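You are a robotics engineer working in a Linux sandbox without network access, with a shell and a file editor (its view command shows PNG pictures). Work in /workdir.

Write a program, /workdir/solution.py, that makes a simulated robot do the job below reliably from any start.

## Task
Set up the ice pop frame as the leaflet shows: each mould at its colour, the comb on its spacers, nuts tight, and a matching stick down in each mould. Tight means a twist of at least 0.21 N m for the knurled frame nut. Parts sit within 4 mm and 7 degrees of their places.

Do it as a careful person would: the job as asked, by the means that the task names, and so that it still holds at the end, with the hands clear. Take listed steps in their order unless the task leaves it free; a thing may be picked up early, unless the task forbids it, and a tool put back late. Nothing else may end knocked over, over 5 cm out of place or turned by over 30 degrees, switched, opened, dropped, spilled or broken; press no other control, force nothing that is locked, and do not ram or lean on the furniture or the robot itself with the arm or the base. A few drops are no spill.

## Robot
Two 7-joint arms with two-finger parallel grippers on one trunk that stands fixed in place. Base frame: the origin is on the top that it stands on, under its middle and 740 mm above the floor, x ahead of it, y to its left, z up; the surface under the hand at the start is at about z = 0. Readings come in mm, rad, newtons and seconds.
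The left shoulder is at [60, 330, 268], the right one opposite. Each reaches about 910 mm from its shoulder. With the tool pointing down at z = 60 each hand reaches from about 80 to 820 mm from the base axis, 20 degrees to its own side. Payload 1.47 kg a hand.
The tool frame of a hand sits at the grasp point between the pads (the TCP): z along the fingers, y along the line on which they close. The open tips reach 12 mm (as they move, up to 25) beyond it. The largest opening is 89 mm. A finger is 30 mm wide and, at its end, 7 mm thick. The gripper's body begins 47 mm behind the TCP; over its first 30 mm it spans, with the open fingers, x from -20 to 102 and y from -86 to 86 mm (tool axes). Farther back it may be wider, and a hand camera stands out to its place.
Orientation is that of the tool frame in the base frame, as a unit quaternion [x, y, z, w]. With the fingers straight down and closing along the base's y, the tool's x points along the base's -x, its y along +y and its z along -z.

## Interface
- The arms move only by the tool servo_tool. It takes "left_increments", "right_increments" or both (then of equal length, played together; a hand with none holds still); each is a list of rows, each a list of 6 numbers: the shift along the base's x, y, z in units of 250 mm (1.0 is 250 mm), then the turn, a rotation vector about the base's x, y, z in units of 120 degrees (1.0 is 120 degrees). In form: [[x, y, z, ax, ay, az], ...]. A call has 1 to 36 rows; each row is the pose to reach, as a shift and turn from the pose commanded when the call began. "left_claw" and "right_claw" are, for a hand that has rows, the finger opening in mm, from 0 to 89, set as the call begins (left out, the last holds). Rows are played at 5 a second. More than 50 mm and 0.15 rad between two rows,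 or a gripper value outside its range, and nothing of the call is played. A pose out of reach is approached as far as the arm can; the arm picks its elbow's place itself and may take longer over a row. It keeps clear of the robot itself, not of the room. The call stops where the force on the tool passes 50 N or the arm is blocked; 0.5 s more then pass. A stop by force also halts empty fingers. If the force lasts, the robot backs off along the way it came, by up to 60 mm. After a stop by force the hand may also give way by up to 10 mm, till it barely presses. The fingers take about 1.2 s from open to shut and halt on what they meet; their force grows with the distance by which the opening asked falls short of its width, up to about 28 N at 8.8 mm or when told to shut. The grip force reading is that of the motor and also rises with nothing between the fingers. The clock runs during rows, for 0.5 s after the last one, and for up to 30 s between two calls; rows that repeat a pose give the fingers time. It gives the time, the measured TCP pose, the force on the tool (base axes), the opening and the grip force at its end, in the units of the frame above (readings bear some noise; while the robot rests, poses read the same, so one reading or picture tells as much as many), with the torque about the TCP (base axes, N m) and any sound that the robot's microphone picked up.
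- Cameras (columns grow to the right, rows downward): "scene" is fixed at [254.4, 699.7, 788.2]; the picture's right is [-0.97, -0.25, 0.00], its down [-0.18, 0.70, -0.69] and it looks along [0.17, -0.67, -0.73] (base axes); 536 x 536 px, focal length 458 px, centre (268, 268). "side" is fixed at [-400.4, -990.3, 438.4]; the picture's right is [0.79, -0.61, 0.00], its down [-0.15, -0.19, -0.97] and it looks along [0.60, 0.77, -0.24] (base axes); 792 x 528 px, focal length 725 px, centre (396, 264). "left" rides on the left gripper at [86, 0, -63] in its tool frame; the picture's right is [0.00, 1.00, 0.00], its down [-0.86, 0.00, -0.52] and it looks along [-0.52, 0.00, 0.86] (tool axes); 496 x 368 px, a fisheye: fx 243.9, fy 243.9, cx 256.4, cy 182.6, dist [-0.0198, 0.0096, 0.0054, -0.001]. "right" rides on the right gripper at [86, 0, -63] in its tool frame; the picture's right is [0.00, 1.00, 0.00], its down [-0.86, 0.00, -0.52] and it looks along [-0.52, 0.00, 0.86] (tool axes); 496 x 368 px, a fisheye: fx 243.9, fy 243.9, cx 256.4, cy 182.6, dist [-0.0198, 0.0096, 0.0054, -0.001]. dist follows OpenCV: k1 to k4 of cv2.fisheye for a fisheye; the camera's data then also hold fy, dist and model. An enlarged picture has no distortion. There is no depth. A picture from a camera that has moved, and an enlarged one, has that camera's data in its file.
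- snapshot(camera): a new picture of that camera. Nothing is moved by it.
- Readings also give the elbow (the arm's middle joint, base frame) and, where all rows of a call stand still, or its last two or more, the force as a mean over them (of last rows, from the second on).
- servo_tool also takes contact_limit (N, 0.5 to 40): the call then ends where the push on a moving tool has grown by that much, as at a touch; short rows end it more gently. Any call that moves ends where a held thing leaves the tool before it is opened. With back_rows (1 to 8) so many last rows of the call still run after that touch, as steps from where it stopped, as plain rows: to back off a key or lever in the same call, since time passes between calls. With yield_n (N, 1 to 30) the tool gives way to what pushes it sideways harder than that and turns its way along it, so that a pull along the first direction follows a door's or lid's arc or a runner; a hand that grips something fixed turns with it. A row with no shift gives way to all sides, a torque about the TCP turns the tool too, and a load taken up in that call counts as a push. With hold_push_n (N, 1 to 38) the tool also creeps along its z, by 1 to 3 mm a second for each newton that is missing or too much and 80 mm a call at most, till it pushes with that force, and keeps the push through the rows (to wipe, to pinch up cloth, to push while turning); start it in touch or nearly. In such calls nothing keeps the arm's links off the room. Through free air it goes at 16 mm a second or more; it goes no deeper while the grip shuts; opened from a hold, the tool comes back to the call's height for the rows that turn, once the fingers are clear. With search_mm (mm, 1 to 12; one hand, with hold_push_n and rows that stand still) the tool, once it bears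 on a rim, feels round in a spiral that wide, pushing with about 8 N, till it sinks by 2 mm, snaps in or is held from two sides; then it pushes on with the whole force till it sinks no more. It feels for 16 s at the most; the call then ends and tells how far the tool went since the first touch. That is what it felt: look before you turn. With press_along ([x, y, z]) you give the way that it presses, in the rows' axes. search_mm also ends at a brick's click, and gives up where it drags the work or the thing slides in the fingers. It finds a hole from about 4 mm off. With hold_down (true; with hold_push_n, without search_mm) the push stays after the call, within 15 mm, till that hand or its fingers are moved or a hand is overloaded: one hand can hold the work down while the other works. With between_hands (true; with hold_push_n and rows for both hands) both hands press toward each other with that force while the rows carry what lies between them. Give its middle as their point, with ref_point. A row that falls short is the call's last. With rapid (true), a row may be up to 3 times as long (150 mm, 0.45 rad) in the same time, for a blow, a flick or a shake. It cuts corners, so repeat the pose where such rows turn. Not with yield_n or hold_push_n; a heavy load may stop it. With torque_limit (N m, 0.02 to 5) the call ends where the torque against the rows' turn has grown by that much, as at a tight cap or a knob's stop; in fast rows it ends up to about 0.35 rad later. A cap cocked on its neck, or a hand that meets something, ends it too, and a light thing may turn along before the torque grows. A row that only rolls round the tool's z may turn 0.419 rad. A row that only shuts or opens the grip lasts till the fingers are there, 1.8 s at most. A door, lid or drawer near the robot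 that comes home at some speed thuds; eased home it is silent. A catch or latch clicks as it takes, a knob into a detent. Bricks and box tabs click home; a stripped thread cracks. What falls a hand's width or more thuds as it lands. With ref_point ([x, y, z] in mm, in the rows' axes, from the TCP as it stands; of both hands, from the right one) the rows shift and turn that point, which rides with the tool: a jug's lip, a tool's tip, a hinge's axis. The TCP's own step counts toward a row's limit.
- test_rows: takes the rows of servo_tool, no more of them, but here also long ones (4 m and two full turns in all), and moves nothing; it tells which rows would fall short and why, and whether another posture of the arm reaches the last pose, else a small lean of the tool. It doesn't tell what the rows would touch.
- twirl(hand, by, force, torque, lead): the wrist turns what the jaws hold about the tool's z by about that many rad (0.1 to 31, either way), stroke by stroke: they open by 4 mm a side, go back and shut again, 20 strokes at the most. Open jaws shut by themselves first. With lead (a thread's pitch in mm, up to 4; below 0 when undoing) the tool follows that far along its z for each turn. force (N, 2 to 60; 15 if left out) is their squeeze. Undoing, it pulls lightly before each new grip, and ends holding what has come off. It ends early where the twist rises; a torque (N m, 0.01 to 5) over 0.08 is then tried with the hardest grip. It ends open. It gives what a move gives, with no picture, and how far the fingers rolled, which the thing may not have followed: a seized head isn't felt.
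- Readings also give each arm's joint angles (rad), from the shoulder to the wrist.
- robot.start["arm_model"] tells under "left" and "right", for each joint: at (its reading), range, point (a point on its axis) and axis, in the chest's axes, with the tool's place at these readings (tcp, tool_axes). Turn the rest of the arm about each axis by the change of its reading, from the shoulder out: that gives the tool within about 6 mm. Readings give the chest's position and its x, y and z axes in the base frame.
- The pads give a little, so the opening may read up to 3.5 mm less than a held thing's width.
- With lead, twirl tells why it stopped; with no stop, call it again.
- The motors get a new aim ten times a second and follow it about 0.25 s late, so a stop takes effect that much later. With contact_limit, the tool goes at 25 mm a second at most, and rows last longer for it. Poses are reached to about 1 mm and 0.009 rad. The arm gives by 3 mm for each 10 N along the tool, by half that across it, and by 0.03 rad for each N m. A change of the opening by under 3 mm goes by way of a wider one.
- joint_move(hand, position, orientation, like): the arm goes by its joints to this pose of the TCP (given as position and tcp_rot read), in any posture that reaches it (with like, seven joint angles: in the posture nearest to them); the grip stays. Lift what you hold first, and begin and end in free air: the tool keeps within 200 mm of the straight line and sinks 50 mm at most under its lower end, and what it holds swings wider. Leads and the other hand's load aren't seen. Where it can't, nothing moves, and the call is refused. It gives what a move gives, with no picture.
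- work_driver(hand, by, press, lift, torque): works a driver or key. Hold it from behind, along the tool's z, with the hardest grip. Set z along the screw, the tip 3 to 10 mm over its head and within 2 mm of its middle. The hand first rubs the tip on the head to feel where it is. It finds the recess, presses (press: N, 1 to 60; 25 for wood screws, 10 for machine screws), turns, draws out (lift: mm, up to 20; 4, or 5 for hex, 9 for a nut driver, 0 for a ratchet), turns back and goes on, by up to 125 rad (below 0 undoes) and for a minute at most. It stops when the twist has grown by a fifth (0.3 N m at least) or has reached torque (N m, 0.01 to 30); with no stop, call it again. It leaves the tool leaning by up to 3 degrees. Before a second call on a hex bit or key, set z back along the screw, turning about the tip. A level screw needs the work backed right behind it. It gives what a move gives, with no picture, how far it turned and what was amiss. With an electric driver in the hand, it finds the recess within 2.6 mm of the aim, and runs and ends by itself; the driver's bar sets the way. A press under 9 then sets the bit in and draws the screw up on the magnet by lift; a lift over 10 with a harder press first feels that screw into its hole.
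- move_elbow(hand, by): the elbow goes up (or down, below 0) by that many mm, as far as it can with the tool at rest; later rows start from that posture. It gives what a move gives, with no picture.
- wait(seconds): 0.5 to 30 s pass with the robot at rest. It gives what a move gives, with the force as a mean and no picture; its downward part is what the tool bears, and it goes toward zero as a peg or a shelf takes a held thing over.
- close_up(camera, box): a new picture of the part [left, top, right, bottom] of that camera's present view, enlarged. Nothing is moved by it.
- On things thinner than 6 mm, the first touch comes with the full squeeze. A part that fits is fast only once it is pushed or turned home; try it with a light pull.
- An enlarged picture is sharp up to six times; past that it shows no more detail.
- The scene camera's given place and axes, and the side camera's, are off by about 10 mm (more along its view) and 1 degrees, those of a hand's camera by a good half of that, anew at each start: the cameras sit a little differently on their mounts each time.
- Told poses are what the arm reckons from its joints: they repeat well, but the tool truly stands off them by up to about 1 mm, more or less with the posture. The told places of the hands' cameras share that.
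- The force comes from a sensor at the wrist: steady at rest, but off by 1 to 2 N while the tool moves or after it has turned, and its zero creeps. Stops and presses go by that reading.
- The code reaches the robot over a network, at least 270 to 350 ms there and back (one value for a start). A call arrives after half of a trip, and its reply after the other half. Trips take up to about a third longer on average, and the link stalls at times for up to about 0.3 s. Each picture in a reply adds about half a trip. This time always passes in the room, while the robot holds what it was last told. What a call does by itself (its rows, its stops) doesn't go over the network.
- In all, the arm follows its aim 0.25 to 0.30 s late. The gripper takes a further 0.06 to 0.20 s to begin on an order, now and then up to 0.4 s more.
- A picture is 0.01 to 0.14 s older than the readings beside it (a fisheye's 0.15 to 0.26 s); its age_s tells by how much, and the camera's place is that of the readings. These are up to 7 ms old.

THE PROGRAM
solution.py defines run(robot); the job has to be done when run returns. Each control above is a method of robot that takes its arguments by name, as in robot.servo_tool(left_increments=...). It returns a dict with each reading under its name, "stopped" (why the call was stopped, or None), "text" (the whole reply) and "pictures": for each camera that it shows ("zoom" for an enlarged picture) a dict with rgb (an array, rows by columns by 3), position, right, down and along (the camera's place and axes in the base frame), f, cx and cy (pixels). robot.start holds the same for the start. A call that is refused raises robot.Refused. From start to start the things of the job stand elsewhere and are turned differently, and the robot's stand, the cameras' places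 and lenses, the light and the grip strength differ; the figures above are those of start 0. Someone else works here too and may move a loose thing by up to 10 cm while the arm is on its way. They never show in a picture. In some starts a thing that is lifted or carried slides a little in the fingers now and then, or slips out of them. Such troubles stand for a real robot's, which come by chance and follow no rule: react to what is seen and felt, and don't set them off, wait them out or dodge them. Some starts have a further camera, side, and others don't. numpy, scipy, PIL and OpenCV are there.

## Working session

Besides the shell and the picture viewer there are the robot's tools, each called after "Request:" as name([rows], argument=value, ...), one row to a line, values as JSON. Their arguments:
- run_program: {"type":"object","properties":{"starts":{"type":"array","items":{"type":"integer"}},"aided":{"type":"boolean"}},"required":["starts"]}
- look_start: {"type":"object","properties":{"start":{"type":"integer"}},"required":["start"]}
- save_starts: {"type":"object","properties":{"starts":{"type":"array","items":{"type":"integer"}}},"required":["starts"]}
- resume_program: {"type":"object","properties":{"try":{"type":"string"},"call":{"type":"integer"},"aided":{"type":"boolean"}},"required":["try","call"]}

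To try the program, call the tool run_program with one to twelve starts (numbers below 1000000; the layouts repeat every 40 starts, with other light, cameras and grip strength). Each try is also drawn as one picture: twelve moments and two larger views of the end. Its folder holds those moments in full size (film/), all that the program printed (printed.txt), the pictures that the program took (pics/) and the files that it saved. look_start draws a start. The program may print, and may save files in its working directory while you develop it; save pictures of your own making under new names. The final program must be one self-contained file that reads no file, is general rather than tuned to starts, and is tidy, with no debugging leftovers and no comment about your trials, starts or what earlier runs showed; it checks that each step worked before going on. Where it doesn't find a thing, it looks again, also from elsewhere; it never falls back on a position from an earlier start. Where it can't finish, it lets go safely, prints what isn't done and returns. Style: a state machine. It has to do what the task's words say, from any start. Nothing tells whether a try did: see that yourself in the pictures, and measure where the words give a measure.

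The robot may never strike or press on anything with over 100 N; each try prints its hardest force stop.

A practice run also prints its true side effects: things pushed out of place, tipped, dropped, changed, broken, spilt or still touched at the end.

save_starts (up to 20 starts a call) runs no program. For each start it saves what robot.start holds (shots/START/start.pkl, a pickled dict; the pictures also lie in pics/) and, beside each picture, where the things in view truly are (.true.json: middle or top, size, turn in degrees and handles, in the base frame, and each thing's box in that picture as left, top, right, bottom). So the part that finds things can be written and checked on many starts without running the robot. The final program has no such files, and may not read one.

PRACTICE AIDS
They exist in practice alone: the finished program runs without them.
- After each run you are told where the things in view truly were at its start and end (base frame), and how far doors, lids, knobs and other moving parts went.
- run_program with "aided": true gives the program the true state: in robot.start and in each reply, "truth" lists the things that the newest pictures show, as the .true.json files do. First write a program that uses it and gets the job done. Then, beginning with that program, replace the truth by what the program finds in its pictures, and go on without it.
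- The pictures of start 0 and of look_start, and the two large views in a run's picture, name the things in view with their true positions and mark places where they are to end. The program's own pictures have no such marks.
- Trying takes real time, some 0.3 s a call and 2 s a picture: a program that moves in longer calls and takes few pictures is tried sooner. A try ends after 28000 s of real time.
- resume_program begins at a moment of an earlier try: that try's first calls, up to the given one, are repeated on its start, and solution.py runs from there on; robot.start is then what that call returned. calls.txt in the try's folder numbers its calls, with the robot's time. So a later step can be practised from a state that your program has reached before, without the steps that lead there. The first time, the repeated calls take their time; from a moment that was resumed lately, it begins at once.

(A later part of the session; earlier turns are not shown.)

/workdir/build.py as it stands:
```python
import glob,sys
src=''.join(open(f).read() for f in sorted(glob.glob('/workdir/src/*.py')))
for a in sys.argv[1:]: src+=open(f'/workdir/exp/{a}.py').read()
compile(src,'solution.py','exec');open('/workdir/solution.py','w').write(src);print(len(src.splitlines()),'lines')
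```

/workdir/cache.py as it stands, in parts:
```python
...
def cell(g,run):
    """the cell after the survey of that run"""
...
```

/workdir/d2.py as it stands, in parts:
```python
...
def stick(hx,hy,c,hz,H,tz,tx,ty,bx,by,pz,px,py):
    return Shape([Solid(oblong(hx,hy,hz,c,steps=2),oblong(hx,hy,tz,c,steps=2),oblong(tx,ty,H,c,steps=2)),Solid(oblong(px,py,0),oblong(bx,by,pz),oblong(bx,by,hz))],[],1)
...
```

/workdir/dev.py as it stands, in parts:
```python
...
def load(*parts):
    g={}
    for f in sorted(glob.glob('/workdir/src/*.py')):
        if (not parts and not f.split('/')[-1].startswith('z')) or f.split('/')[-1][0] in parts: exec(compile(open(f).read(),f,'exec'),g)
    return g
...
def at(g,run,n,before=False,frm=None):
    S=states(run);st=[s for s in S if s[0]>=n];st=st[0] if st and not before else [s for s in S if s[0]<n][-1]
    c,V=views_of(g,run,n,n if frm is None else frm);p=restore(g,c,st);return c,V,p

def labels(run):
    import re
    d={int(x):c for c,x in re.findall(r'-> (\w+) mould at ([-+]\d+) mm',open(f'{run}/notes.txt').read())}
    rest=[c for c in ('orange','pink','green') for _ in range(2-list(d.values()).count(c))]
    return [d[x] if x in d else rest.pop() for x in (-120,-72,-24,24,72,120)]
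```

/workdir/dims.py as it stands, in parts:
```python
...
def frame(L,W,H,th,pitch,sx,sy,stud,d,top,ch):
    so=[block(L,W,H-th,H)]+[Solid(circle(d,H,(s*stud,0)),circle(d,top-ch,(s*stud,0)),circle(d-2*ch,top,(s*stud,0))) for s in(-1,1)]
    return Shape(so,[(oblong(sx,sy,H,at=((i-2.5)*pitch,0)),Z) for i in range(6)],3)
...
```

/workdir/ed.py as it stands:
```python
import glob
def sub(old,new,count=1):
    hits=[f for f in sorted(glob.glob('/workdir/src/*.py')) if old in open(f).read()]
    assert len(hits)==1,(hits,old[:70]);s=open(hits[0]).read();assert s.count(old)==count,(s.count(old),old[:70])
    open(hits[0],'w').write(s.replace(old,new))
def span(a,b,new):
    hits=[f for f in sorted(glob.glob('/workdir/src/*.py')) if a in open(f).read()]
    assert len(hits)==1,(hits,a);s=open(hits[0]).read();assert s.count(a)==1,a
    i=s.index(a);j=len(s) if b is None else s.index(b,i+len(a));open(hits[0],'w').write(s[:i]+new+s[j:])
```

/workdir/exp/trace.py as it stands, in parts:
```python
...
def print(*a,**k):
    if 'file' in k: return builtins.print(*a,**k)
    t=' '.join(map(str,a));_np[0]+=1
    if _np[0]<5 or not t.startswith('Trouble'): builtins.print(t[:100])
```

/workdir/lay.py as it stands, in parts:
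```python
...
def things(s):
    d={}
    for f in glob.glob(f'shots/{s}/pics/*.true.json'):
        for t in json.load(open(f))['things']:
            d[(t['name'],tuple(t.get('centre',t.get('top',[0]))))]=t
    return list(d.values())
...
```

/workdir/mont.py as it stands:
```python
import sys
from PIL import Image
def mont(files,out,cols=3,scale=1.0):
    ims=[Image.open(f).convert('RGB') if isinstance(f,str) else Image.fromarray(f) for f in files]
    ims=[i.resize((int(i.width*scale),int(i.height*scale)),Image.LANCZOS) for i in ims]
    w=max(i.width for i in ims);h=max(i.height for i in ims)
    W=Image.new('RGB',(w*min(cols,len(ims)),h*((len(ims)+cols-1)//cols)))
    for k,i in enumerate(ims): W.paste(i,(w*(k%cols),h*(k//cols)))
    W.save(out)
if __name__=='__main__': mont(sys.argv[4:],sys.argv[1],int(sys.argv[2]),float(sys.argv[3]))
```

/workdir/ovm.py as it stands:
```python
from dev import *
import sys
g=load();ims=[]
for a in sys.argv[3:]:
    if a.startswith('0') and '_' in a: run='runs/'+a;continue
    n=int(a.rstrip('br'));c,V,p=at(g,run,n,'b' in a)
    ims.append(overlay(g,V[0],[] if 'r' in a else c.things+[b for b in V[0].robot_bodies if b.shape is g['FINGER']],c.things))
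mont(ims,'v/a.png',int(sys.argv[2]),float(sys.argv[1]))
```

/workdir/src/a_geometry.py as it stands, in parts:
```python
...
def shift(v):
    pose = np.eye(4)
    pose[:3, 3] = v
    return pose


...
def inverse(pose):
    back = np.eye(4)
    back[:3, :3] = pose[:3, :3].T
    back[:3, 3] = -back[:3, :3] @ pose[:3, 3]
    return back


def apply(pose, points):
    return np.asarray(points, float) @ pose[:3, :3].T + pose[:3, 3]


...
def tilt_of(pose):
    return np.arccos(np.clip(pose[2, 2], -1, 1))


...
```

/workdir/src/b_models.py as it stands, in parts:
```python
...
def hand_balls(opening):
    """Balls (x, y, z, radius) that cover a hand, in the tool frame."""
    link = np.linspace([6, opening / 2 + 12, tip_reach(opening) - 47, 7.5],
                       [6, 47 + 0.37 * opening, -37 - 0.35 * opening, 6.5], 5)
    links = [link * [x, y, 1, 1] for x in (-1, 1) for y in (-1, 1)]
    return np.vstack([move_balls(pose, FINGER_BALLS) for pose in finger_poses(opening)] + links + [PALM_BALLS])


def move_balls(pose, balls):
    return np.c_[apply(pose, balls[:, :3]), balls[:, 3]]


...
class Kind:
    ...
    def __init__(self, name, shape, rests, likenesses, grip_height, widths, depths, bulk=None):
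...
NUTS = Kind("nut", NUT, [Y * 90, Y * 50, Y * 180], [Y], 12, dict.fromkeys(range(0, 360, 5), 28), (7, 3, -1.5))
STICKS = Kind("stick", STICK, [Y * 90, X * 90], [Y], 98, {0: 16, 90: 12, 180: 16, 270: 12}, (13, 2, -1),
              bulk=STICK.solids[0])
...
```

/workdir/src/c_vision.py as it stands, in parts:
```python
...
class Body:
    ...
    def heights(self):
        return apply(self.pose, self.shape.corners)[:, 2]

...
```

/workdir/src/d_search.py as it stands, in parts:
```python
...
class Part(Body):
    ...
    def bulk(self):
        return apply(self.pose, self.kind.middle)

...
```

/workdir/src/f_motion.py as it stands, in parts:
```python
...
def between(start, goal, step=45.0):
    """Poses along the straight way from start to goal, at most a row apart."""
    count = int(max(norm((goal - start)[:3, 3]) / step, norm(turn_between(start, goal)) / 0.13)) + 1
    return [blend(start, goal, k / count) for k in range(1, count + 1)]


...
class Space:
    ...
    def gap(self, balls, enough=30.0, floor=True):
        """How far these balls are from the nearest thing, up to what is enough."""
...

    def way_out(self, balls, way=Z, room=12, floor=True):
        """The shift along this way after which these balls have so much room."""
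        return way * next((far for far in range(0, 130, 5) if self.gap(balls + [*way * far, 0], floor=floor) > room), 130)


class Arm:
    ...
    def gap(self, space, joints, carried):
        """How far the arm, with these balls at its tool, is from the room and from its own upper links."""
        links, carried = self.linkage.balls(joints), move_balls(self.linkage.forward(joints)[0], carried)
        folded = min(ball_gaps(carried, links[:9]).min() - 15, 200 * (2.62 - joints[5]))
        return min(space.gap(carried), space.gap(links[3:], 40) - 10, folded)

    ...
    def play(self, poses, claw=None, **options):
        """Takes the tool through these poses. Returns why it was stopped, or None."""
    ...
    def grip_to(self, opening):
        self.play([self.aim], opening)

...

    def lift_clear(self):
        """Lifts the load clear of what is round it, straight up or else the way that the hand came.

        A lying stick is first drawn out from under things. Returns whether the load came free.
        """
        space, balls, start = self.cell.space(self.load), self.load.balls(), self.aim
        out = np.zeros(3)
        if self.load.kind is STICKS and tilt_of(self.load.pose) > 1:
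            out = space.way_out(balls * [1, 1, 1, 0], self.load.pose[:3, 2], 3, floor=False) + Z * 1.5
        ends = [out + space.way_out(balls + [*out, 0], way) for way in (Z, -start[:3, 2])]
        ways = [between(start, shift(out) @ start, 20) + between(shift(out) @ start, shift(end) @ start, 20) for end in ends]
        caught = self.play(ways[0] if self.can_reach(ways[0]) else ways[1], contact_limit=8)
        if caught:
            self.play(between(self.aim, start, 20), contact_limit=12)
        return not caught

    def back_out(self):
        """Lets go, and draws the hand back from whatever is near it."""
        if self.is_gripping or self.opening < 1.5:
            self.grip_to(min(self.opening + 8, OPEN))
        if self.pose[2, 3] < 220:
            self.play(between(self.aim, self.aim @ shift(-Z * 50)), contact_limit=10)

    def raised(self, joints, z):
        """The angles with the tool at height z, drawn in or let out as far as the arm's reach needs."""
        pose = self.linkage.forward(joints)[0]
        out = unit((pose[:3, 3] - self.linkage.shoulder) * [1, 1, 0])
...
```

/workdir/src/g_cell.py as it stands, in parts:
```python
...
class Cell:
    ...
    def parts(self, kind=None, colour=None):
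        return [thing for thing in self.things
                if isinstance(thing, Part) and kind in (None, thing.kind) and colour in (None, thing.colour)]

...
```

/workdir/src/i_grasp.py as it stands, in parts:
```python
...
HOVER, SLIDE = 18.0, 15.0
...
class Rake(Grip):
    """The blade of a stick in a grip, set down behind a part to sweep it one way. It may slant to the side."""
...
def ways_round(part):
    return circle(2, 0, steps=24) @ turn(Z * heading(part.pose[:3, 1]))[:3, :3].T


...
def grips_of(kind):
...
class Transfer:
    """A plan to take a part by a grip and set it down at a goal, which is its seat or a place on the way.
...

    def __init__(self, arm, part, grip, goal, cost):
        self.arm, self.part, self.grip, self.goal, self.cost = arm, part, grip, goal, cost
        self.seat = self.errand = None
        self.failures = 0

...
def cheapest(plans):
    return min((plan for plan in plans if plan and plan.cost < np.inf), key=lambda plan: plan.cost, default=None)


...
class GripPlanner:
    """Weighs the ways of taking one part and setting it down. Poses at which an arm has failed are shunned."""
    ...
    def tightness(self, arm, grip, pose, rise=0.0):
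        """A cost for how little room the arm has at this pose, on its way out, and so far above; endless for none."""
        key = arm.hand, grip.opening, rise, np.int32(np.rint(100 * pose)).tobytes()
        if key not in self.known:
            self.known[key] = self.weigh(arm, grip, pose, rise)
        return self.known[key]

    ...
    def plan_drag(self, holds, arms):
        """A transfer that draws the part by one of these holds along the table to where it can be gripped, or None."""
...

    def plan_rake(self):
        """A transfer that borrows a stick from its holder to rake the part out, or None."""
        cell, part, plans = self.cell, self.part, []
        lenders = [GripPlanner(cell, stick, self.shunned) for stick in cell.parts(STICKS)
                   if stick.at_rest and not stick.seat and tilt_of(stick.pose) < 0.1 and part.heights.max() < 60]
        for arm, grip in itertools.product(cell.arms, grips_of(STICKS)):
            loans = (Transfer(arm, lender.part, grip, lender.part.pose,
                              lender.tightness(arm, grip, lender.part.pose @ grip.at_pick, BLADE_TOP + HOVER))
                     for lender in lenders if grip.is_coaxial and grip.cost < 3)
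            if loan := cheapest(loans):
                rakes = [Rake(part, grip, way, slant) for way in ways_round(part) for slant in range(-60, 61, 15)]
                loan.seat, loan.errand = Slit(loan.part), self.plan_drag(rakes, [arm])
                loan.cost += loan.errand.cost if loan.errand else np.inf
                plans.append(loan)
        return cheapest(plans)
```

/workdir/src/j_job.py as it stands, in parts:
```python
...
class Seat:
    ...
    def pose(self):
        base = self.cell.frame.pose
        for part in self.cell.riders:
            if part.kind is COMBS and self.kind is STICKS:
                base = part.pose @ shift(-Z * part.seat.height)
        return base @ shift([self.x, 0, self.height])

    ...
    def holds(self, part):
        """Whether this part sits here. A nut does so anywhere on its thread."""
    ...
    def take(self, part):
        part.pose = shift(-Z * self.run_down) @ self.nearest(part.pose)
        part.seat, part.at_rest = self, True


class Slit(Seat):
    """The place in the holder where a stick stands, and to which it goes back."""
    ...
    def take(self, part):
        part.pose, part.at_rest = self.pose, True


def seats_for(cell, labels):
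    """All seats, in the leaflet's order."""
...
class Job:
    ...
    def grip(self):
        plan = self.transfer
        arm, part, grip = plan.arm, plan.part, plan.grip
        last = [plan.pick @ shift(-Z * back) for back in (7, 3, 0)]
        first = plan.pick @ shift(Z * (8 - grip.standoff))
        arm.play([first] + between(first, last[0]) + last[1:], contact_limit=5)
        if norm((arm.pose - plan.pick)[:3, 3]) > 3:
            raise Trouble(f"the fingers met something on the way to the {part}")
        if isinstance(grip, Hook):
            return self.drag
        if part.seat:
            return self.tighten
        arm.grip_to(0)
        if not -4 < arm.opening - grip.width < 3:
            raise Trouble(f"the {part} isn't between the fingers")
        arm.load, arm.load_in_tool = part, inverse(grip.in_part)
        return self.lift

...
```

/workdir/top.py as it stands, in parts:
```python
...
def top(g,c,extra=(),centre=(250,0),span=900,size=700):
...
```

```bash
cd /workdir && cat > e1.py <<'E'
from ed import *
span('    def lift_clear(self):','    def back_out(self):','''    def lift_clear(self):
        """Lifts the load clear of what is round it, and returns whether it came free.

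        It goes straight up or the way that the hand came. A lying stick may first be drawn out from under things.
        """
        space, balls, start = self.cell.space(self.load), self.load.balls(), self.aim
        outs = [np.zeros(3)]
        if self.load.kind is STICKS and tilt_of(self.load.pose) > 1:
            outs += [far * self.load.pose[:3, 2] + Z * 1.5 for far in range(15, 130, 15)]

        def squeeze(knots):
            steps = np.vstack([np.linspace(a, b, 12) for a, b in zip(knots, knots[1:])])
            gaps = np.array([[space.gap(moving + [*step, 0], floor=False) for step in steps]
                             for moving in (balls, move_balls(start, hand_balls(self.opening)))])
            return np.maximum(0, np.minimum(gaps[:, 0], 2) - 1 - gaps.min(1)).sum() // 1.5

        ways = [(outs[0], out, out + space.way_out(balls + [*out, 0], way)) for out in outs for way in (Z, -start[:3, 2])]
        ways = (between(start, shift(out) @ start, 20) + between(shift(out) @ start, shift(end) @ start, 20)
                for _, out, end in sorted(ways, key=squeeze))
        for way in itertools.islice(filter(self.can_reach, ways), 2):
            if not self.play(way, contact_limit=8):
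                return True
            self.play(between(self.aim, start, 20), contact_limit=12)
        return False

''')
E
python3 e1.py; cat d41.py; sed -n 1,60p src/b_models.py
```

```text
# random dropped parts: how many transfers until seated.  d41.py KIND N RUN...
from cache import *
import time,sys,os
g=load();globals().update(g)
def one(a):
    run,seed=a;dice=np.random.default_rng([seed,int(run.split('start')[1])])
    c=cell(g,run);seats=c.seats=seats_for(c,labels(run))
    own=[s for s in seats if s.kind.name==sys.argv[1]];target=own[dice.integers(len(own))]
    for s in seats[:seats.index(target)]:
        p=next(p for p in c.parts(s.kind,s.colour) if not p.seat);s.run_down=7.5*(s.kind is NUTS);s.take(p);s.tight=True
    p=next(p for p in c.parts(target.kind,target.colour) if not p.seat);a0=p.bulk;sp=c.space(p)
    while True:
        rests=p.kind.rests[(p.kind in(STICKS,MOULDS)):];rest=rests[dice.integers(len(rests))] if dice.random()<.5 else rests[0]
        if os.environ.get("REST"): rest=p.kind.rests[int(os.environ["REST"])]
        xy=(a0+dice.random()*(target.pose[:3,3]-a0))[:2]+dice.normal(size=2)*50
        p.pose=flat(*xy,dice.random()*6.28)@shift(-Z*apply(rest,p.shape.corners)[:,2].min())@rest
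        gap=Space([b for b in c.things+c.trunk if b is not p]).gap(np.c_[apply(p.pose,p.shape.points),0*p.shape.points[:,0]],floor=False)
        if 0<gap<(8 if seed%2 else 99): break
    s='%s %d %s t%.0f gap %.0f x%+d:'%(run[-3:],seed,np.int32(p.bulk[:2]),tilt_of(rest)/DEG,gap,target.x)
    for k in range(5):
        t=time.time()
        try: tr=next_transfer(c,[p],[target],[])
        except Trouble as e:
            from top import top
            c.things.append(p);cv2.imwrite('v/f_%s_%d.png'%(run[-2:],seed),top(g,c,(),p.bulk,450,380)[...,::-1]);return s+' FAIL %.0fs goals %d'%(time.time()-t,len(GripPlanner(c,p,[]).drag_goals))
        s+=' | %s %s w%d p%d c%.0f e%d %.0fs'%('IN' if tr.seat else type(tr.grip).__name__+('' if tr.part is p else '*'),tr.arm.hand[0],tr.grip.width,tr.grip.pitch,tr.cost,tr.early,time.time()-t)
        if tr.errand: tr=tr.errand;s+=' RAKE %s slant %.0f c%.0f'%(np.int32((tr.goal-p.pose)[:2,3]),tilt_of(p.pose@tr.grip.in_part@tr.grip.stick)/DEG,tr.cost)
        tr.part.pose=tr.goal;tr.part.set_aside=True
        if tr.seat: return s
    return s+' LOOP'
from multiprocessing import Pool
with Pool(2) as P:
    for o in P.imap(one,[(r,k) for r in sys.argv[3:] for k in range(int(sys.argv[2]))]): print(o,flush=True)


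# ---------------------------------------------------------------- the things of the job

SLOTS = (np.arange(6) - 2.5) * 48
STUDS = (-170.0, 170.0)
PLATE_TOP, STUD_TOP = 80.0, 130.0
RIM_FOOT, MOULD_TOP = 70.0, 84.0
SPACER_TOP, COMB_TOP, NUT_TOP = 22.0, 12.0, 18.0
BLADE_TOP, STICK_TOP = 71.0, 116.0
CUPS = [(60 * i, 43 * j) for i in (-1, 0, 1) for j in (-1, 1)]
TABLE_SIZE = np.array([812.0, 1287.0])

FRAME = Shape(
    [block(372, 90, 77, PLATE_TOP), block(296, 3, 54, PLATE_TOP + 0.4, (0, -45.5), drawn=False)]
    + [block(3, 90, 0, 77, (x, 0), drawn=False) for x in (-184.5, 184.5)]
    + [block(372, 90, 0, 4, drawn=False)]
    + [Solid(circle(7.9, PLATE_TOP, (x, 0)), circle(7.9, STUD_TOP - 0.9, (x, 0)), circle(6.1, STUD_TOP, (x, 0)))
       for x in STUDS],
    [(np.array([[-148, -47, PLATE_TOP], [148, -47, PLATE_TOP]]), np.array([Z, -Z]))]
    + [(oblong(27.6, 51.6, PLATE_TOP, at=(x, 0)), Z) for x in SLOTS]
    + [(oblong(27.6, 51.6, 77, at=(x, 0)), np.array([-Y, X, Y, -X])) for x in SLOTS],
    spacing=2.5,
    boxes=[box(372, 92, 0, PLATE_TOP, (0, -1))] + [box(8, 8, PLATE_TOP, STUD_TOP, (x, 0), 4) for x in STUDS])
MOULD = Shape(
    [Solid(oblong(32, 56, RIM_FOOT, 8), oblong(32, 56, MOULD_TOP, 8)),
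     Solid(oblong(19, 43, 0, 6), oblong(26, 50, RIM_FOOT, 7))],
    [(oblong(21.6, 45.6, MOULD_TOP, 4), Z)],
    boxes=[box(32, 56, RIM_FOOT, MOULD_TOP, corner=8), box(24, 48, 0, RIM_FOOT, corner=6)])
SPACER = Shape(
    [Solid(circle(20, 0), circle(20, SPACER_TOP))], [(circle(11.6, SPACER_TOP), Z), (circle(11.6, 0), -Z)],
    spacing=1.5, boxes=[box(20, 20, 0, SPACER_TOP, corner=10)])
COMB = Shape(
    [block(368, 36, 0, COMB_TOP)],
    [(oblong(13, 17, COMB_TOP, at=(x, 0)), Z) for x in SLOTS] + [(circle(9.5, COMB_TOP, (x, 0)), Z) for x in STUDS]
    + [(oblong(4, 9.5, COMB_TOP, at=(x, -13.25)), Z) for x in SLOTS],
    spacing=2.5, boxes=[box(368, 36, 0, COMB_TOP)])
NUT = Shape(
    [Solid(circle(27.2, 6), circle(27.2, NUT_TOP - 1.5), circle(26, NUT_TOP)), Solid(circle(18, 0), circle(18, 6))],
    [(circle(8.4, NUT_TOP), Z)],
    spacing=1.6, boxes=[box(28, 28, 6, NUT_TOP, corner=14), box(18, 18, 0, 6, corner=9)])
STICK = Shape(
    [Solid(oblong(12.2, 16.4, BLADE_TOP, 3, steps=2), oblong(12.2, 16.4, STICK_TOP - 4.6, 3, steps=2),
           oblong(8.2, 12.2, STICK_TOP, 3, steps=2)),
     Solid(oblong(1.2, 7.6, 0), oblong(2.5, 9.8, 6), oblong(2.5, 9.8, BLADE_TOP))],
    spacing=1.5, boxes=[box(12, 16, BLADE_TOP, STICK_TOP, corner=3), box(3, 10, 0, BLADE_TOP)])
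RACK = Shape(
    [block(180, 160, 0, 5.5)] + [block(30, 54, 5.5, 29, at, drawn=False) for at in CUPS],
    [(oblong(sx, sy, 29, corner, at, 1), Z) for at in CUPS for sx, sy, corner in ((23, 47, 3), (30.4, 54.6, 4))],
    spacing=6, boxes=[box(180, 160, 0, 6)] + [box(31, 55, 0, 29, at, 5) for at in CUPS])
HOLDER = Shape([block(150, 110, 0, 74)], spacing=5, boxes=[box(151, 111, 0, 75)])
LEAFLET = Shape(
    [Solid(oblong(408, 2, 6), oblong(408, 2, 264, at=(0, 152))), block(408, 195, 0, 3, (0, 97), drawn=False)],
    spacing=10,
    boxes=[box(410, 60, 0, 305, (0, 27), pose=turn(X * -30.5 * DEG)), box(410, 200, 0, 5, (0, 98)),
           box(410, 100, 0, 170, (0, 150))])
TABLE = Shape(
    [block(*TABLE_SIZE, -1, 0)], spacing=8,
    boxes=[box(1000, 5000, 0, 3000, (TABLE_SIZE[0] / 2 + 505, 0)),
           box(1000, 5000, 100, 3000, (TABLE_SIZE[0] / 2 + 465, 0)),
```

```bash
cd /workdir && cat > e1.py <<'E'
from ed import *
span('    def lift_clear(self):','    def back_out(self):','''    def lift_clear(self):
        """Lifts the load clear of what is round it, and returns whether it came free.

        It goes straight up or the way that the hand came. A lying stick may first be drawn out from under things.
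        """
        space, start = self.cell.space(self.load), self.aim
        balls, hand = self.load.balls(), move_balls(start, hand_balls(self.opening))
        outs = [np.zeros(3)]
        if self.load.kind is STICKS and tilt_of(self.load.pose) > 1:
            outs += [far * self.load.pose[:3, 2] + Z * 1.5 for far in range(15, 130, 15)]
        ways = []
        for out, (cost, rise) in itertools.product(outs, ((0, Z), (30, -start[:3, 2]))):
            knots = [shift(step) @ start for step in (outs[0], out, out + space.way_out(balls + [*out, 0], rise))]
            for pose in between(*knots[:2], 4) + between(*knots[1:], 4):
                gaps = [space.gap(moved + (pose - start)[:, 3], floor=False) for moved in (balls, hand)]
                cost += 0.3 + max(0, -gaps[0]) + 10 * max(0, 1 - gaps[1])
            ways.append((cost, between(*knots[:2], 20) + between(*knots[1:], 20)))
        ways = [way for _, way in sorted(ways, key=lambda option: option[0])]
        caught = self.play(next(filter(self.can_reach, ways), ways[0]), contact_limit=8)
        if caught:
            self.play(between(self.aim, start, 20), contact_limit=12)
        return not caught

''')
sub('''    def way_out(self, balls, way=Z, room=12, floor=True):
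        """The shift along this way after which these balls have so much room."""
        return way * next((far for far in range(0, 130, 5) if self.gap(balls + [*way * far, 0], floor=floor) > room), 130)''',
'''    def way_out(self, balls, way=Z):
        """The shift along this way after which these balls are clear."""
        return way * next((far for far in range(0, 130, 5) if self.gap(balls + [*way * far, 0]) > 12), 130)''')
# borrow seated sticks too
span('    def plan_rake(self):',None,'''    def plan_rake(self):
        """A transfer that borrows a stick, from its holder or else from the frame, to rake the part out, or None."""
        cell, part, plans = self.cell, self.part, []
        lenders = [(GripPlanner(cell, stick, self.shunned), stick.seat or Slit(stick)) for stick in cell.parts(STICKS)
                   if stick.at_rest and tilt_of(stick.pose) < 0.1 and part.heights.max() < 60]
        for arm, grip in itertools.product(cell.arms, grips_of(STICKS)):
            loans = (Transfer(arm, lender.part, grip, lender.part.pose, 40 * bool(lender.part.seat)
                              + lender.tightness(arm, grip, lender.part.pose @ grip.at_pick, seat.depth + HOVER), seat)
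                     for lender, seat in lenders if grip.is_coaxial and grip.cost < 3)
            if loan := cheapest(loans):
                rakes = [Rake(part, grip, way, slant) for way in ways_round(part) for slant in range(-60, 61, 15)]
                loan.errand = self.plan_drag(rakes, [arm])
                loan.cost += loan.errand.cost if loan.errand else np.inf
                plans.append(loan)
        return cheapest(plans)
''')
sub('''    def __init__(self, arm, part, grip, goal, cost):
        self.arm, self.part, self.grip, self.goal, self.cost = arm, part, grip, goal, cost
        self.seat = self.errand = None
        self.failures = 0''','''    def __init__(self, arm, part, grip, goal, cost, seat=None):
        self.arm, self.part, self.grip, self.goal, self.cost, self.seat = arm, part, grip, goal, cost, seat
        self.errand, self.failures = None, 0''')
sub('''        if part.seat:
            return self.tighten
        arm.grip_to(0)''','''        if part.seat and part.kind is NUTS:
            return self.tighten
        arm.grip_to(0)''')
sub('''        arm.load, arm.load_in_tool = part, inverse(grip.in_part)
''','''        arm.load, arm.load_in_tool, part.seat = part, inverse(grip.in_part), None
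''')
E
python3 e1.py; python3 build.py logtail trace; grep -n "way_out" src/*.py; cat mkres.py | head -30
```

```text
2489 lines
src/f_motion.py:65:    def way_out(self, balls, way=Z):
src/f_motion.py:204:            knots = [shift(step) @ start for step in (outs[0], out, out + space.way_out(balls + [*out, 0], rise))]
src/i_grasp.py:154:        self.lift = self.space.way_out(part.balls())[2] if part.kind is STICKS and tilt_of(part.pose) < 1 else 0.0
# mkres.py RUN n : writes exp/res.py, which restores the knowledge that the run had at its state ending with call n
from dev import *
import sys,base64,zlib
run,n=sys.argv[1],int(sys.argv[2]);L=readlog(run);st=[s for s in states(run) if s[0]<=n][-1]
cur={}
for e in L:
    if e[0]<=n and isinstance(e[3],dict): cur.update(e[3])
cur['pictures']=L[0][3]['pictures']
def plain(x):
    if isinstance(x,(np.ndarray,np.generic)): return x.tolist()
    if isinstance(x,dict): return {k:plain(v) for k,v in x.items()}
    if isinstance(x,(list,tuple)): return [plain(v) for v in x]
    return x
print('state',st[0],st[1],'t',cur['t'])
open('exp/res.py','w').write('''
_ST=%r
_CUR=%r
def resumed(robot):
    global _SF
    _SF=open('states.pkl','wb')
    r=Logged(robot);r.start=dict(_CUR,**{k:v for k,v in robot.start.items() if k!='pictures'})
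    for p in r.start['pictures'].values(): p['rgb']=np.zeros((368,496,3),np.uint8)
    r.f.seek(0);r.f.truncate();r.put('start',{},r.start)
    job=Job(r);c=job.cell;K={k.shape:k for k,_,_ in PARTS}
    for name,col,pose,rest,seat in _ST[2]:
        sh=globals()[name];pose=np.array(pose)
        if sh in K: b=Part(K[sh],col,pose);b.at_rest=rest
        else: b=Body(sh,pose,col)
        if name=='TABLE': c.table=b
        else: c.things.append(b)
```

```bash
cd /workdir && python3 mkres.py runs/034_start80 623 && python3 build.py logtail trace res
```

```text
state 623 recover t 1369.5
2517 lines
```

Request:
resume_program(try="runs/034_start80", call=623)

```text
start 80: the program ran to its end; ended at 1815 s after 239 calls; force stops 0; side effects: none; picture: runs/035_start80/film.png
truly, at the start (base frame, mm): ice pop frame middle [396.0, -80.0, 65.0], turned -102.0 degrees; orange pop mould middle [505.0, 233.0, 42.0], turned 9.0 degrees; pink pop mould middle [317.0, 175.0, 50.0], turned -90.0 degrees; green pop mould middle [283.0, 400.0, 13.0], turned -83.0 degrees; orange pop mould middle [317.0, 235.0, 50.0], turned -90.0 degrees; green pop mould middle [403.0, 175.0, 50.0], turned -90.0 degrees; pink pop mould middle [587.0, 281.0, 42.0], turned 158.0 degrees; orange pop stick middle [357.0, -421.0, 62.0], turned -96.0 degrees; pink pop stick middle [421.0, -380.0, 62.0], turned -96.0 degrees; green pop stick middle [416.0, -428.0, 62.0], turned -96.0 degrees; orange pop stick middle [427.0, -332.0, 62.0], turned -96.0 degrees; green pop stick middle [367.0, -326.0, 62.0], turned -96.0 degrees; pink pop stick middle [362.0, -373.0, 62.0], turned -96.0 degrees; stick comb middle [203.0, -82.0, 6.0], turned -86.0 degrees; spacer middle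 [230.0, 174.0, 11.0], turned -50.0 degrees; spacer middle [274.0, -170.0, 11.0], turned -34.0 degrees
truly, at the end (base frame, mm): ice pop frame middle [396.0, -80.0, 65.0], turned -102.0 degrees; orange pop mould middle [422.0, 38.0, 52.0], turned 78.0 degrees; pink pop mould middle [373.0, -197.0, 52.0], turned -102.0 degrees; green pop mould middle [382.0, -150.0, 52.0], turned -102.0 degrees; orange pop mould middle [392.0, -103.0, 52.0], turned -102.0 degrees; green pop mould middle [402.0, -56.0, 52.0], turned -102.0 degrees; pink pop mould middle [412.0, -10.0, 52.0], turned 78.0 degrees; orange pop stick middle [393.0, -104.0, 96.0], turned -102.0 degrees; pink pop stick middle [412.0, -8.0, 96.0], turned -102.0 degrees; green pop stick middle [418.0, -242.0, 6.0], turned 75.0 degrees; orange pop stick middle [421.0, 38.0, 96.0], turned -102.0 degrees; green pop stick middle [402.0, -56.0, 96.0], turned -102.0 degrees; pink pop stick middle [372.0, -197.0, 96.0], turned -102.0 degrees; stick comb middle [397.0, -79.0, 108.0], turned -102.0 degrees; spacer middle [432.0, 87.0, 91.0], turned -57.0 degrees; spacer middle [362.0, -247.0, 91.0], turned -58.0 degrees
Trouble in 'choose': the green stick can't be gripped as it seems to lie
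Trouble in 'choose': the green stick can't be gripped as it seems to lie
Trouble in 'choose': the green stick can't be gripped as it seems to lie
Trouble in 'choose': the green stick can't be gripped as it seems to lie
Not done: green stick at +72 mm
t 1814.2 calls 239
```

```bash
cd /workdir && cut -c1-170 runs/035_start80/notes.txt | head -60; python3 mkres.py runs/034_start91 422 && python3 build.py logtail trace res
```

```text
  0  1370 TROUBLE choose the green stick can't be gripped as it seems to lie
 10  1388     frame True [-0.3 0.1 0.0|-0.0 -0.0 -0.0] 0.89 1121
 20  1407   recover cpu 3.5
 20  1407 TROUBLE choose the green stick can't be gripped as it seems to lie
 29  1428     frame True [-0.3 0.5 0.3|-0.0 -0.0 0.0] 0.96 1030
 29  1428   recover cpu 1.8
 38  1442     frame True [0.1 0.1 -0.5|0.0 0.0 0.2] 0.90 387
 38  1442 TROUBLE choose the green stick can't be gripped as it seems to lie
 49  1464     frame True [-0.1 0.1 0.1|-0.0 0.0 -0.2] 0.90 1039
 60  1480   recover cpu 3.8
 60  1480 TROUBLE choose the green stick can't be gripped as it seems to lie
 69  1501     frame True [0.1 -0.1 0.4|-0.0 -0.0 -0.0] 0.95 1028
 69  1501   recover cpu 1.7
 80  1520     frame True [-0.1 -0.0 -0.5|0.0 0.0 0.1] 0.80 337
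 80  1520 TROUBLE choose the green stick can't be gripped as it seems to lie
 89  1540     frame True [0.4 -0.4 -0.0|-0.0 -0.0 -0.2] 0.98 1229
 98  1554   recover cpu 3.7
 98  1554 TROUBLE choose the green stick can't be gripped as it seems to lie
107  1576     frame True [0.0 0.1 0.2|-0.0 -0.0 0.0] 0.80 1230
115  1587   recover cpu 3.1
115  1587 TROUBLE choose the green stick can't be gripped as it seems to lie
126  1609     frame True [-0.3 -0.4 0.0|-0.0 -0.0 -0.0] 0.96 1114
137  1627   recover cpu 3.9
137  1627 TROUBLE choose the green stick can't be gripped as it seems to lie
149  1652     frame True [0.0 0.5 -0.1|-0.0 -0.0 0.1] 0.81 1228
157  1664   recover cpu 3.8
157  1664 TROUBLE choose the green stick can't be gripped as it seems to lie
168  1687     frame True [0.1 -0.6 0.3|-0.0 -0.0 0.1] 0.93 1118
180  1705   recover cpu 4.1
189  1719     frame True [0.3 0.2 -0.2|0.0 -0.0 -0.0] 0.64 498
189  1719 TROUBLE choose the green stick can't be gripped as it seems to lie
198  1739     frame True [-0.2 0.4 0.0|-0.0 -0.0 -0.1] 0.96 1171
230  1795   recover cpu 8.9
230  1795 TROUBLE choose the green stick can't be gripped as it seems to lie
239  1814     frame True [0.4 0.3 -0.0|-0.0 0.0 0.0] 0.92 1202
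239  1814   recover cpu 2.0
239  1814   give_up cpu 0.0
state 422 recover t 1018.8
2517 lines
```

Request:
resume_program(try="runs/034_start91", call=422)

```text
start 91: the program ran to its end; ended at 1207 s after 121 calls; force stops 0; side effects: none; picture: runs/036_start91/film.png
truly, at the start (base frame, mm): ice pop frame middle [348.0, 64.0, 65.0], turned -90.0 degrees; orange pop mould middle [415.0, 393.0, 50.0], turned -73.0 degrees; pink pop mould middle [351.0, 311.0, 50.0], turned -73.0 degrees; green pop mould middle [315.0, 425.0, 50.0], turned -73.0 degrees; orange pop mould middle [333.0, 368.0, 50.0], turned -73.0 degrees; green pop mould middle [466.0, 160.0, 42.0], turned 177.0 degrees; pink pop mould middle [397.0, 451.0, 50.0], turned -73.0 degrees; orange pop stick middle [321.0, -318.0, 62.0], turned -95.0 degrees; pink pop stick middle [385.0, -276.0, 62.0], turned -95.0 degrees; green pop stick middle [381.0, -324.0, 62.0], turned -95.0 degrees; orange pop stick middle [389.0, -228.0, 62.0], turned -95.0 degrees; green pop stick middle [330.0, -223.0, 62.0], turned -95.0 degrees; pink pop stick middle [325.0, -271.0, 62.0], turned -95.0 degrees; stick comb middle [254.0, 59.0, 6.0], turned -91.0 degrees; spacer middle [235.0, 275.0, 11.0], turned -177.0 degrees; spacer middle [188.0, -154.0, 11.0], turned -73.0 degrees
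truly, at the end (base frame, mm): ice pop frame middle [348.0, 64.0, 65.0], turned -90.0 degrees; orange pop mould middle [350.0, 184.0, 52.0], turned -90.0 degrees; pink pop mould middle [350.0, -55.0, 52.0], turned -90.0 degrees; green pop mould middle [350.0, 88.0, 52.0], turned -90.0 degrees; orange pop mould middle [350.0, 41.0, 52.0], turned -90.0 degrees; green pop mould middle [350.0, -9.0, 52.0], turned 90.0 degrees; pink pop mould middle [349.0, 136.0, 52.0], turned -90.0 degrees; orange pop stick middle [350.0, 40.0, 96.0], turned -90.0 degrees; pink pop stick middle [349.0, -57.0, 96.0], turned -90.0 degrees; green pop stick middle [349.0, -8.0, 96.0], turned -90.0 degrees; orange pop stick middle [351.0, 184.0, 96.0], turned -90.0 degrees; green pop stick middle [350.0, 88.0, 96.0], turned -90.0 degrees; pink pop stick middle [350.0, 136.0, 96.0], turned -90.0 degrees; stick comb middle [349.0, 64.0, 108.0], turned -90.0 degrees; spacer middle [350.0, 234.0, 91.0], turned 167.0 degrees; spacer middle [349.0, -107.0, 91.0], turned -47.0 degrees
solution.py:2440: UserWarning: Gimbal lock detected. Setting third angle to zero since it is not possible to uniquely determine all angles.
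  try: gen.send((r,time.process_time()-t))
The frame is set up.
t 1206.3 calls 121
```

```bash
cd /workdir && python3 build.py logtail trace >/dev/null; cat top.py | head -30; cat > d45.py <<'E'
# state at call n of a run: try to plan for the first open seat
from dev import *
import sys,time
g=load();globals().update(g)
from top import top
run,n=sys.argv[1],int(sys.argv[2])
c,V,p=at(g,run,n)
c.seats=seats_for(c,labels(sys.argv[3] if len(sys.argv)>3 else run))
for q in c.parts(): q.seat=None
for s in c.seats:
    for q in c.parts():
        if not s.part and not q.seat and s.holds(q): s.run_down=7.5*(s.kind is NUTS);s.take(q);s.tight=True
seat=next(s for s in c.seats if not s.done);p=next(q for q in c.parts(seat.kind,seat.colour) if not q.seat)
print(seat,p,p.bulk.round(),p.at_rest, apply(inverse(c.frame.pose),[p.bulk,p.pose[:3,3]]).round())
P=GripPlanner(c,p,[])
print('goals',[(round(k),np.int32((gl-p.pose)[:2,3]).tolist()) for k,gl in P.drag_goals][:12])
t=time.time();r=P.plan_rake();print(r and (r.cost,r.part,r.arm.hand),time.time()-t)
cv2.imwrite('v/a.png',top(g,c,(),p.bulk,600,600)[...,::-1])
E
python3 d45.py runs/035_start80 38 runs/034_start80
```

```text
import numpy as np,cv2
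def top(g,c,extra=(),centre=(250,0),span=900,size=700):
    im=np.full((size,size,3),60,np.uint8);k=size/span
    P=lambda p:np.int32(np.stack([size/2-(p[...,1]-centre[1])*k,size/2-(p[...,0]-centre[0])*k],-1))
    col=dict(orange=(255,140,0),pink=(255,90,160),green=(60,200,90),blue=(60,110,255),yellow=(240,220,40),white=(240,240,240))
    for b in [c.table]+sorted(c.things,key=lambda b:b.heights.max()):
        for s in b.shape.solids: cv2.polylines(im,[cv2.convexHull(P(g['apply'](b.pose,s.corners)))],True,col.get(b.colour,(170,170,170)),1,cv2.LINE_AA)
    for b in c.trunk_balls: cv2.circle(im,tuple(P(b)),int(b[3]*k),(110,110,110),1)
    for b in extra: cv2.circle(im,tuple(P(b)),int(b[3]*k),(255,60,60),1)
    return im
green stick at +72 mm green stick [ 426. -207.    6.] True [[119.  55.   6.]
 [212.  51.   6.]]
goals [(7, [69, 0]), (9, [67, 18]), (13, [77, 45]), (20, [84, 85])]
None 0.47234106063842773
```

```bash
cd /workdir && cat > exp/x3.py <<'E'
_nt=next_transfer;_once=[1]
def next_transfer(cell,parts,seats,shunned):
    if _once:
        _once.pop();_i=Slit.__init__
        def init(s,st): _i(s,st);s.depth=2000
        Slit.__init__=init
        return GripPlanner(cell,parts[0],shunned).plan_rake()
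    return _nt(cell,parts,seats,shunned)
E
python3 mkres.py runs/034_start91 642 && python3 build.py logtail x3 trace res
```

```text
state 642 choose t 1388.4
2525 lines
```

Request:
resume_program(try="runs/034_start91", call=642)

```text
start 91: the program ran to its end; ended at 1652 s after 158 calls; force stops 0; side effects: none; picture: runs/037_start91/film.png
truly, at the start (base frame, mm): ice pop frame middle [348.0, 64.0, 65.0], turned -90.0 degrees; orange pop mould middle [415.0, 393.0, 50.0], turned -73.0 degrees; pink pop mould middle [351.0, 311.0, 50.0], turned -73.0 degrees; green pop mould middle [315.0, 425.0, 50.0], turned -73.0 degrees; orange pop mould middle [333.0, 368.0, 50.0], turned -73.0 degrees; green pop mould middle [466.0, 160.0, 42.0], turned 177.0 degrees; pink pop mould middle [397.0, 451.0, 50.0], turned -73.0 degrees; orange pop stick middle [321.0, -318.0, 62.0], turned -95.0 degrees; pink pop stick middle [385.0, -276.0, 62.0], turned -95.0 degrees; green pop stick middle [381.0, -324.0, 62.0], turned -95.0 degrees; orange pop stick middle [389.0, -228.0, 62.0], turned -95.0 degrees; green pop stick middle [330.0, -223.0, 62.0], turned -95.0 degrees; pink pop stick middle [325.0, -271.0, 62.0], turned -95.0 degrees; stick comb middle [254.0, 59.0, 6.0], turned -91.0 degrees; spacer middle [235.0, 275.0, 11.0], turned -177.0 degrees; spacer middle [188.0, -154.0, 11.0], turned -73.0 degrees
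truly, at the end (base frame, mm): ice pop frame middle [347.0, 65.0, 65.0], turned -91.0 degrees; orange pop mould middle [349.0, 185.0, 52.0], turned -90.0 degrees; pink pop mould middle [347.0, -54.0, 52.0], turned -91.0 degrees; green pop mould middle [349.0, 90.0, 52.0], turned -90.0 degrees; orange pop mould middle [348.0, 42.0, 52.0], turned -91.0 degrees; green pop mould middle [348.0, -7.0, 52.0], turned 89.0 degrees; pink pop mould middle [348.0, 137.0, 52.0], turned -91.0 degrees; orange pop stick middle [348.0, 41.0, 96.0], turned -90.0 degrees; pink pop stick middle [347.0, -55.0, 96.0], turned -91.0 degrees; green pop stick middle [348.0, -6.0, 96.0], turned -91.0 degrees; orange pop stick middle [350.0, 185.0, 96.0], turned -91.0 degrees; green pop stick middle [349.0, 90.0, 96.0], turned -91.0 degrees; pink pop stick middle [350.0, 137.0, 96.0], turned -90.0 degrees; stick comb middle [348.0, 65.0, 108.0], turned -91.0 degrees; spacer middle [350.0, 236.0, 91.0], turned 167.0 degrees; spacer middle [347.0, -105.0, 91.0], turned -47.0 degrees
Trouble in 'approach': something has changed around [350. 236. 123.]
solution.py:2448: UserWarning: Gimbal lock detected. Setting third angle to zero since it is not possible to uniquely determine all angles.
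  try: gen.send((r,time.process_time()-t))
Trouble in 'inspect': the yellow nut isn't in its seat
The frame is set up.
t 1651.3 calls 158
```

```bash
cd /workdir && cut -c1-170 runs/037_start91/notes.txt | head -30; python3 build.py logtail trace
```

```text
  0  1389 == orange stick (349.5 185.8 37.7|-0.0 0.0 89.5) left w16/30 p0 r0 cost 61.2 -> orange stick at -120 mm cpu 1.9
  5  1396     refit orange stick [1.0 -0.7 -0.0|-0.0 0.0 -0.0] 0.83
  5  1396 TROUBLE approach something has changed around [350. 236. 123.]
 16  1412     frame True [0.7 -0.1 0.4|0.0 -0.0 0.0] 0.91 939
 16  1412   recover cpu 0.8
 16  1412 == orange stick (231.2 -104.0 6.1|-118.8 90.0 0.0) right w16/23 p50 r0 cost 34.0 -> orange stick at +24 mm cpu 0.1
 23  1426     refit orange stick [-1.4 1.9 -0.0|0.0 0.0 0.2] 0.91
 25  1431   grip 16.0 [0.  0.3 0.5]
 32  1439     load [0.4 -0.1 0.7|-0.1 -1.1 -0.1] 0.73 248
 32  1439     frame True [-0.5 -0.1 -0.5|-0.0 0.0 -0.2] 0.97 198
 33  1443 stopped servo_tool stopped in row 8 (right hand): the force on the tool changed by as much as was asked; the commanded pose now lies on the row's line, as far a
 33  1443   lower [0.7 0.5 71.5|0.1 -0.2 0.0] [0.2 0.2 1. ] [0.04 0.   0.01]
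 35  1457 stopped servo_tool stopped in row 7 (right hand): it sank and bears again, or is held from two sides; the commanded pose is now the measured one
 35  1457   feel [0.0 0.0 2.2|0.0 0.0 0.0] [0.8 0.3 0.9] [0.08 0.   0.02]
 36  1459 stopped servo_tool stopped in row 2 (right hand): the force on the tool changed by as much as was asked; the commanded pose now lies on the row's line, as far a
 36  1459   lower [-0.1 -0.1 2.2|-0.1 0.1 0.0] [0.  0.5 1.1] [0.05 0.01 0.  ]
 39  1461     frame True [-0.0 0.2 -0.1|-0.0 -0.0 0.1] 0.99 165
 39  1461     refit orange stick [-2.5 5.1 0.8|3.6 2.8 -4.0] 0.85
 39  1461 == pink stick (385.8 -276.3 4.0|0.0 0.0 84.9) right w16/30 p0 r0 cost 1.1 -> pink stick at +120 mm cpu 0.0
 44  1466     refit pink stick [0.0 0.4 -0.0|-0.0 -0.0 -0.0] 0.87
 46  1472   grip 16.0 [-0.1  0.   0.3]
 53  1480     load [0.3 0.3 0.3|-0.1 0.1 0.0] 0.74 484
 53  1480     frame True [0.1 -0.1 0.3|0.0 -0.0 -0.0] 0.99 127
 54  1487   lower [-0.1 0.3 1.3|0.1 0.0 -0.2] [-2.5 -1.6  5.1] [-0.08  0.02 -0.02]
 57  1491     frame True [-0.1 -0.1 -0.6|0.0 -0.0 0.1] 1.00 130
 57  1491     refit pink stick [0.0 -2.4 -1.1|-0.7 -0.0 -0.5] 0.69
 57  1491 == pink stick (326.2 -270.8 4.0|0.0 0.0 84.9) right w16/30 p0 r0 cost 1.3 -> pink stick at -72 mm cpu 0.0
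 61  1494     refit pink stick [-0.1 0.8 -0.0|-0.0 0.0 -0.0] 0.85
 63  1499   grip 16.0 [ 0.1 -0.1  0.1]
 70  1509     load [-0.6 0.2 -0.7|-0.0 -0.4 -0.0] 0.77 483
2489 lines
```

```bash
cd /workdir && grep -A14 "inspect the yellow" runs/037_start91/notes.txt | cut -c1-160; grep close_up runs/037_start91/calls.txt | tail -12 | awk '{printf "%s ", $1}'; python3 ovm.py 0.8 2 037_start91 5 && echo ok; sed -n 125,131p runs/034_start91/notes.txt | cut -c1-150
```

```text
117  1586 TROUBLE inspect the yellow nut isn't in its seat
126  1596     frame True [-0.3 -0.0 0.2|0.0 0.0 -0.1] 0.94 1168
149  1639   recover cpu 4.6
158  1651     frame True [-0.0 0.5 0.2|0.0 -0.0 0.0] 0.86 1187
158  1651   inspect cpu 1.2
762 765 768 771 777 782 785 788 791 794 797 800 ok
369   862 == yellow nut (350.3 233.4 117.0|-0.0 0.0 104.9) right w28/42 p0 r0 cost 2.3 -> yellow nut at -170 mm cpu 0.4
375   871     refit yellow nut [-0.3 0.8 0.0|-0.0 -0.0 -0.0] 0.83
376   874   grip 41.6 [ 0.2 -0.1 -0.1]
377   947 stopped twirl the twist at the wrist rose to the torque asked for
377   947   tighten [-0.4 0.8 3.6|-0.0 -0.0 -0.0] [-0.5  0.3  0. ] [-0.04 -0.05 -0.04]
380   950     frame True [-0.1 0.6 -0.3|-0.0 0.0 0.0] 0.99 118
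380   950     refit yellow nut [1.5 -1.1 2.3|0.2 -0.6 0.5] 0.94
```

View /workdir/v/a.png

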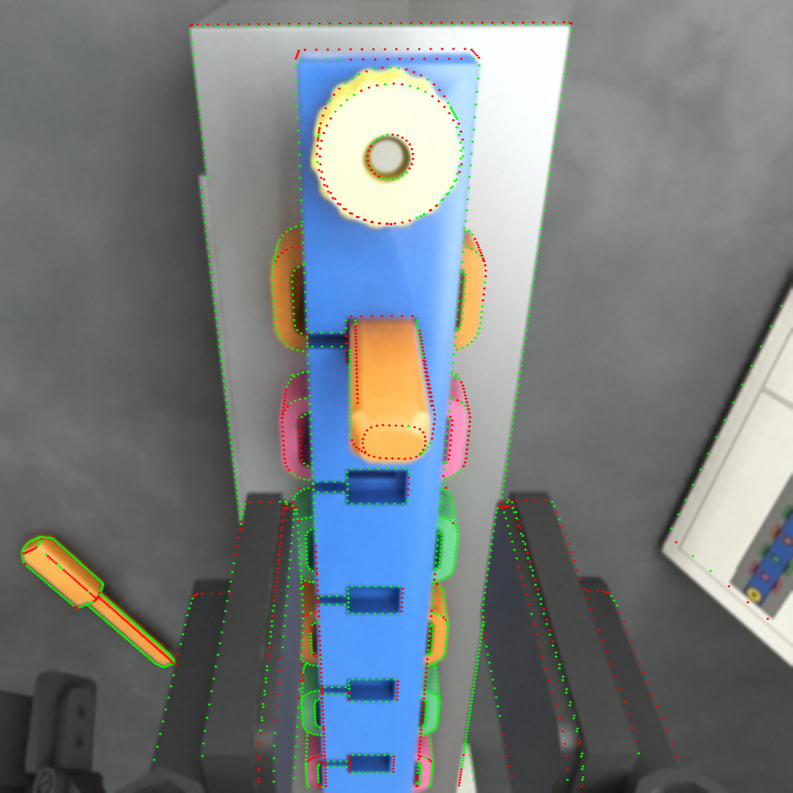

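```bash
cd /workdir && sed -n 30,60p mkres.py
```

```text
        else: c.things.append(b)
        if name=='FRAME': c.frame=b
    for a,m in zip(c.arms,_ST[3]): a.mount.pose=np.array(m)
    c.seats=seats_for(c,%r)
    for seat, part in itertools.product(c.seats, c.parts()):
        if not seat.part and not part.seat and seat.holds(part):
            if seat.kind is NUTS: seat.run_down=seat.pose[2,3]-part.pose[2,3];seat.tight=seat.run_down>7
            seat.take(part)
    return job
def run(robot):
    job=resumed(robot);job.survey=job.choose
    try: job.run()
    finally: print('t',LOG.t,'calls',LOG.n)
'''%(plain(st),plain(cur),labels(run)))
```

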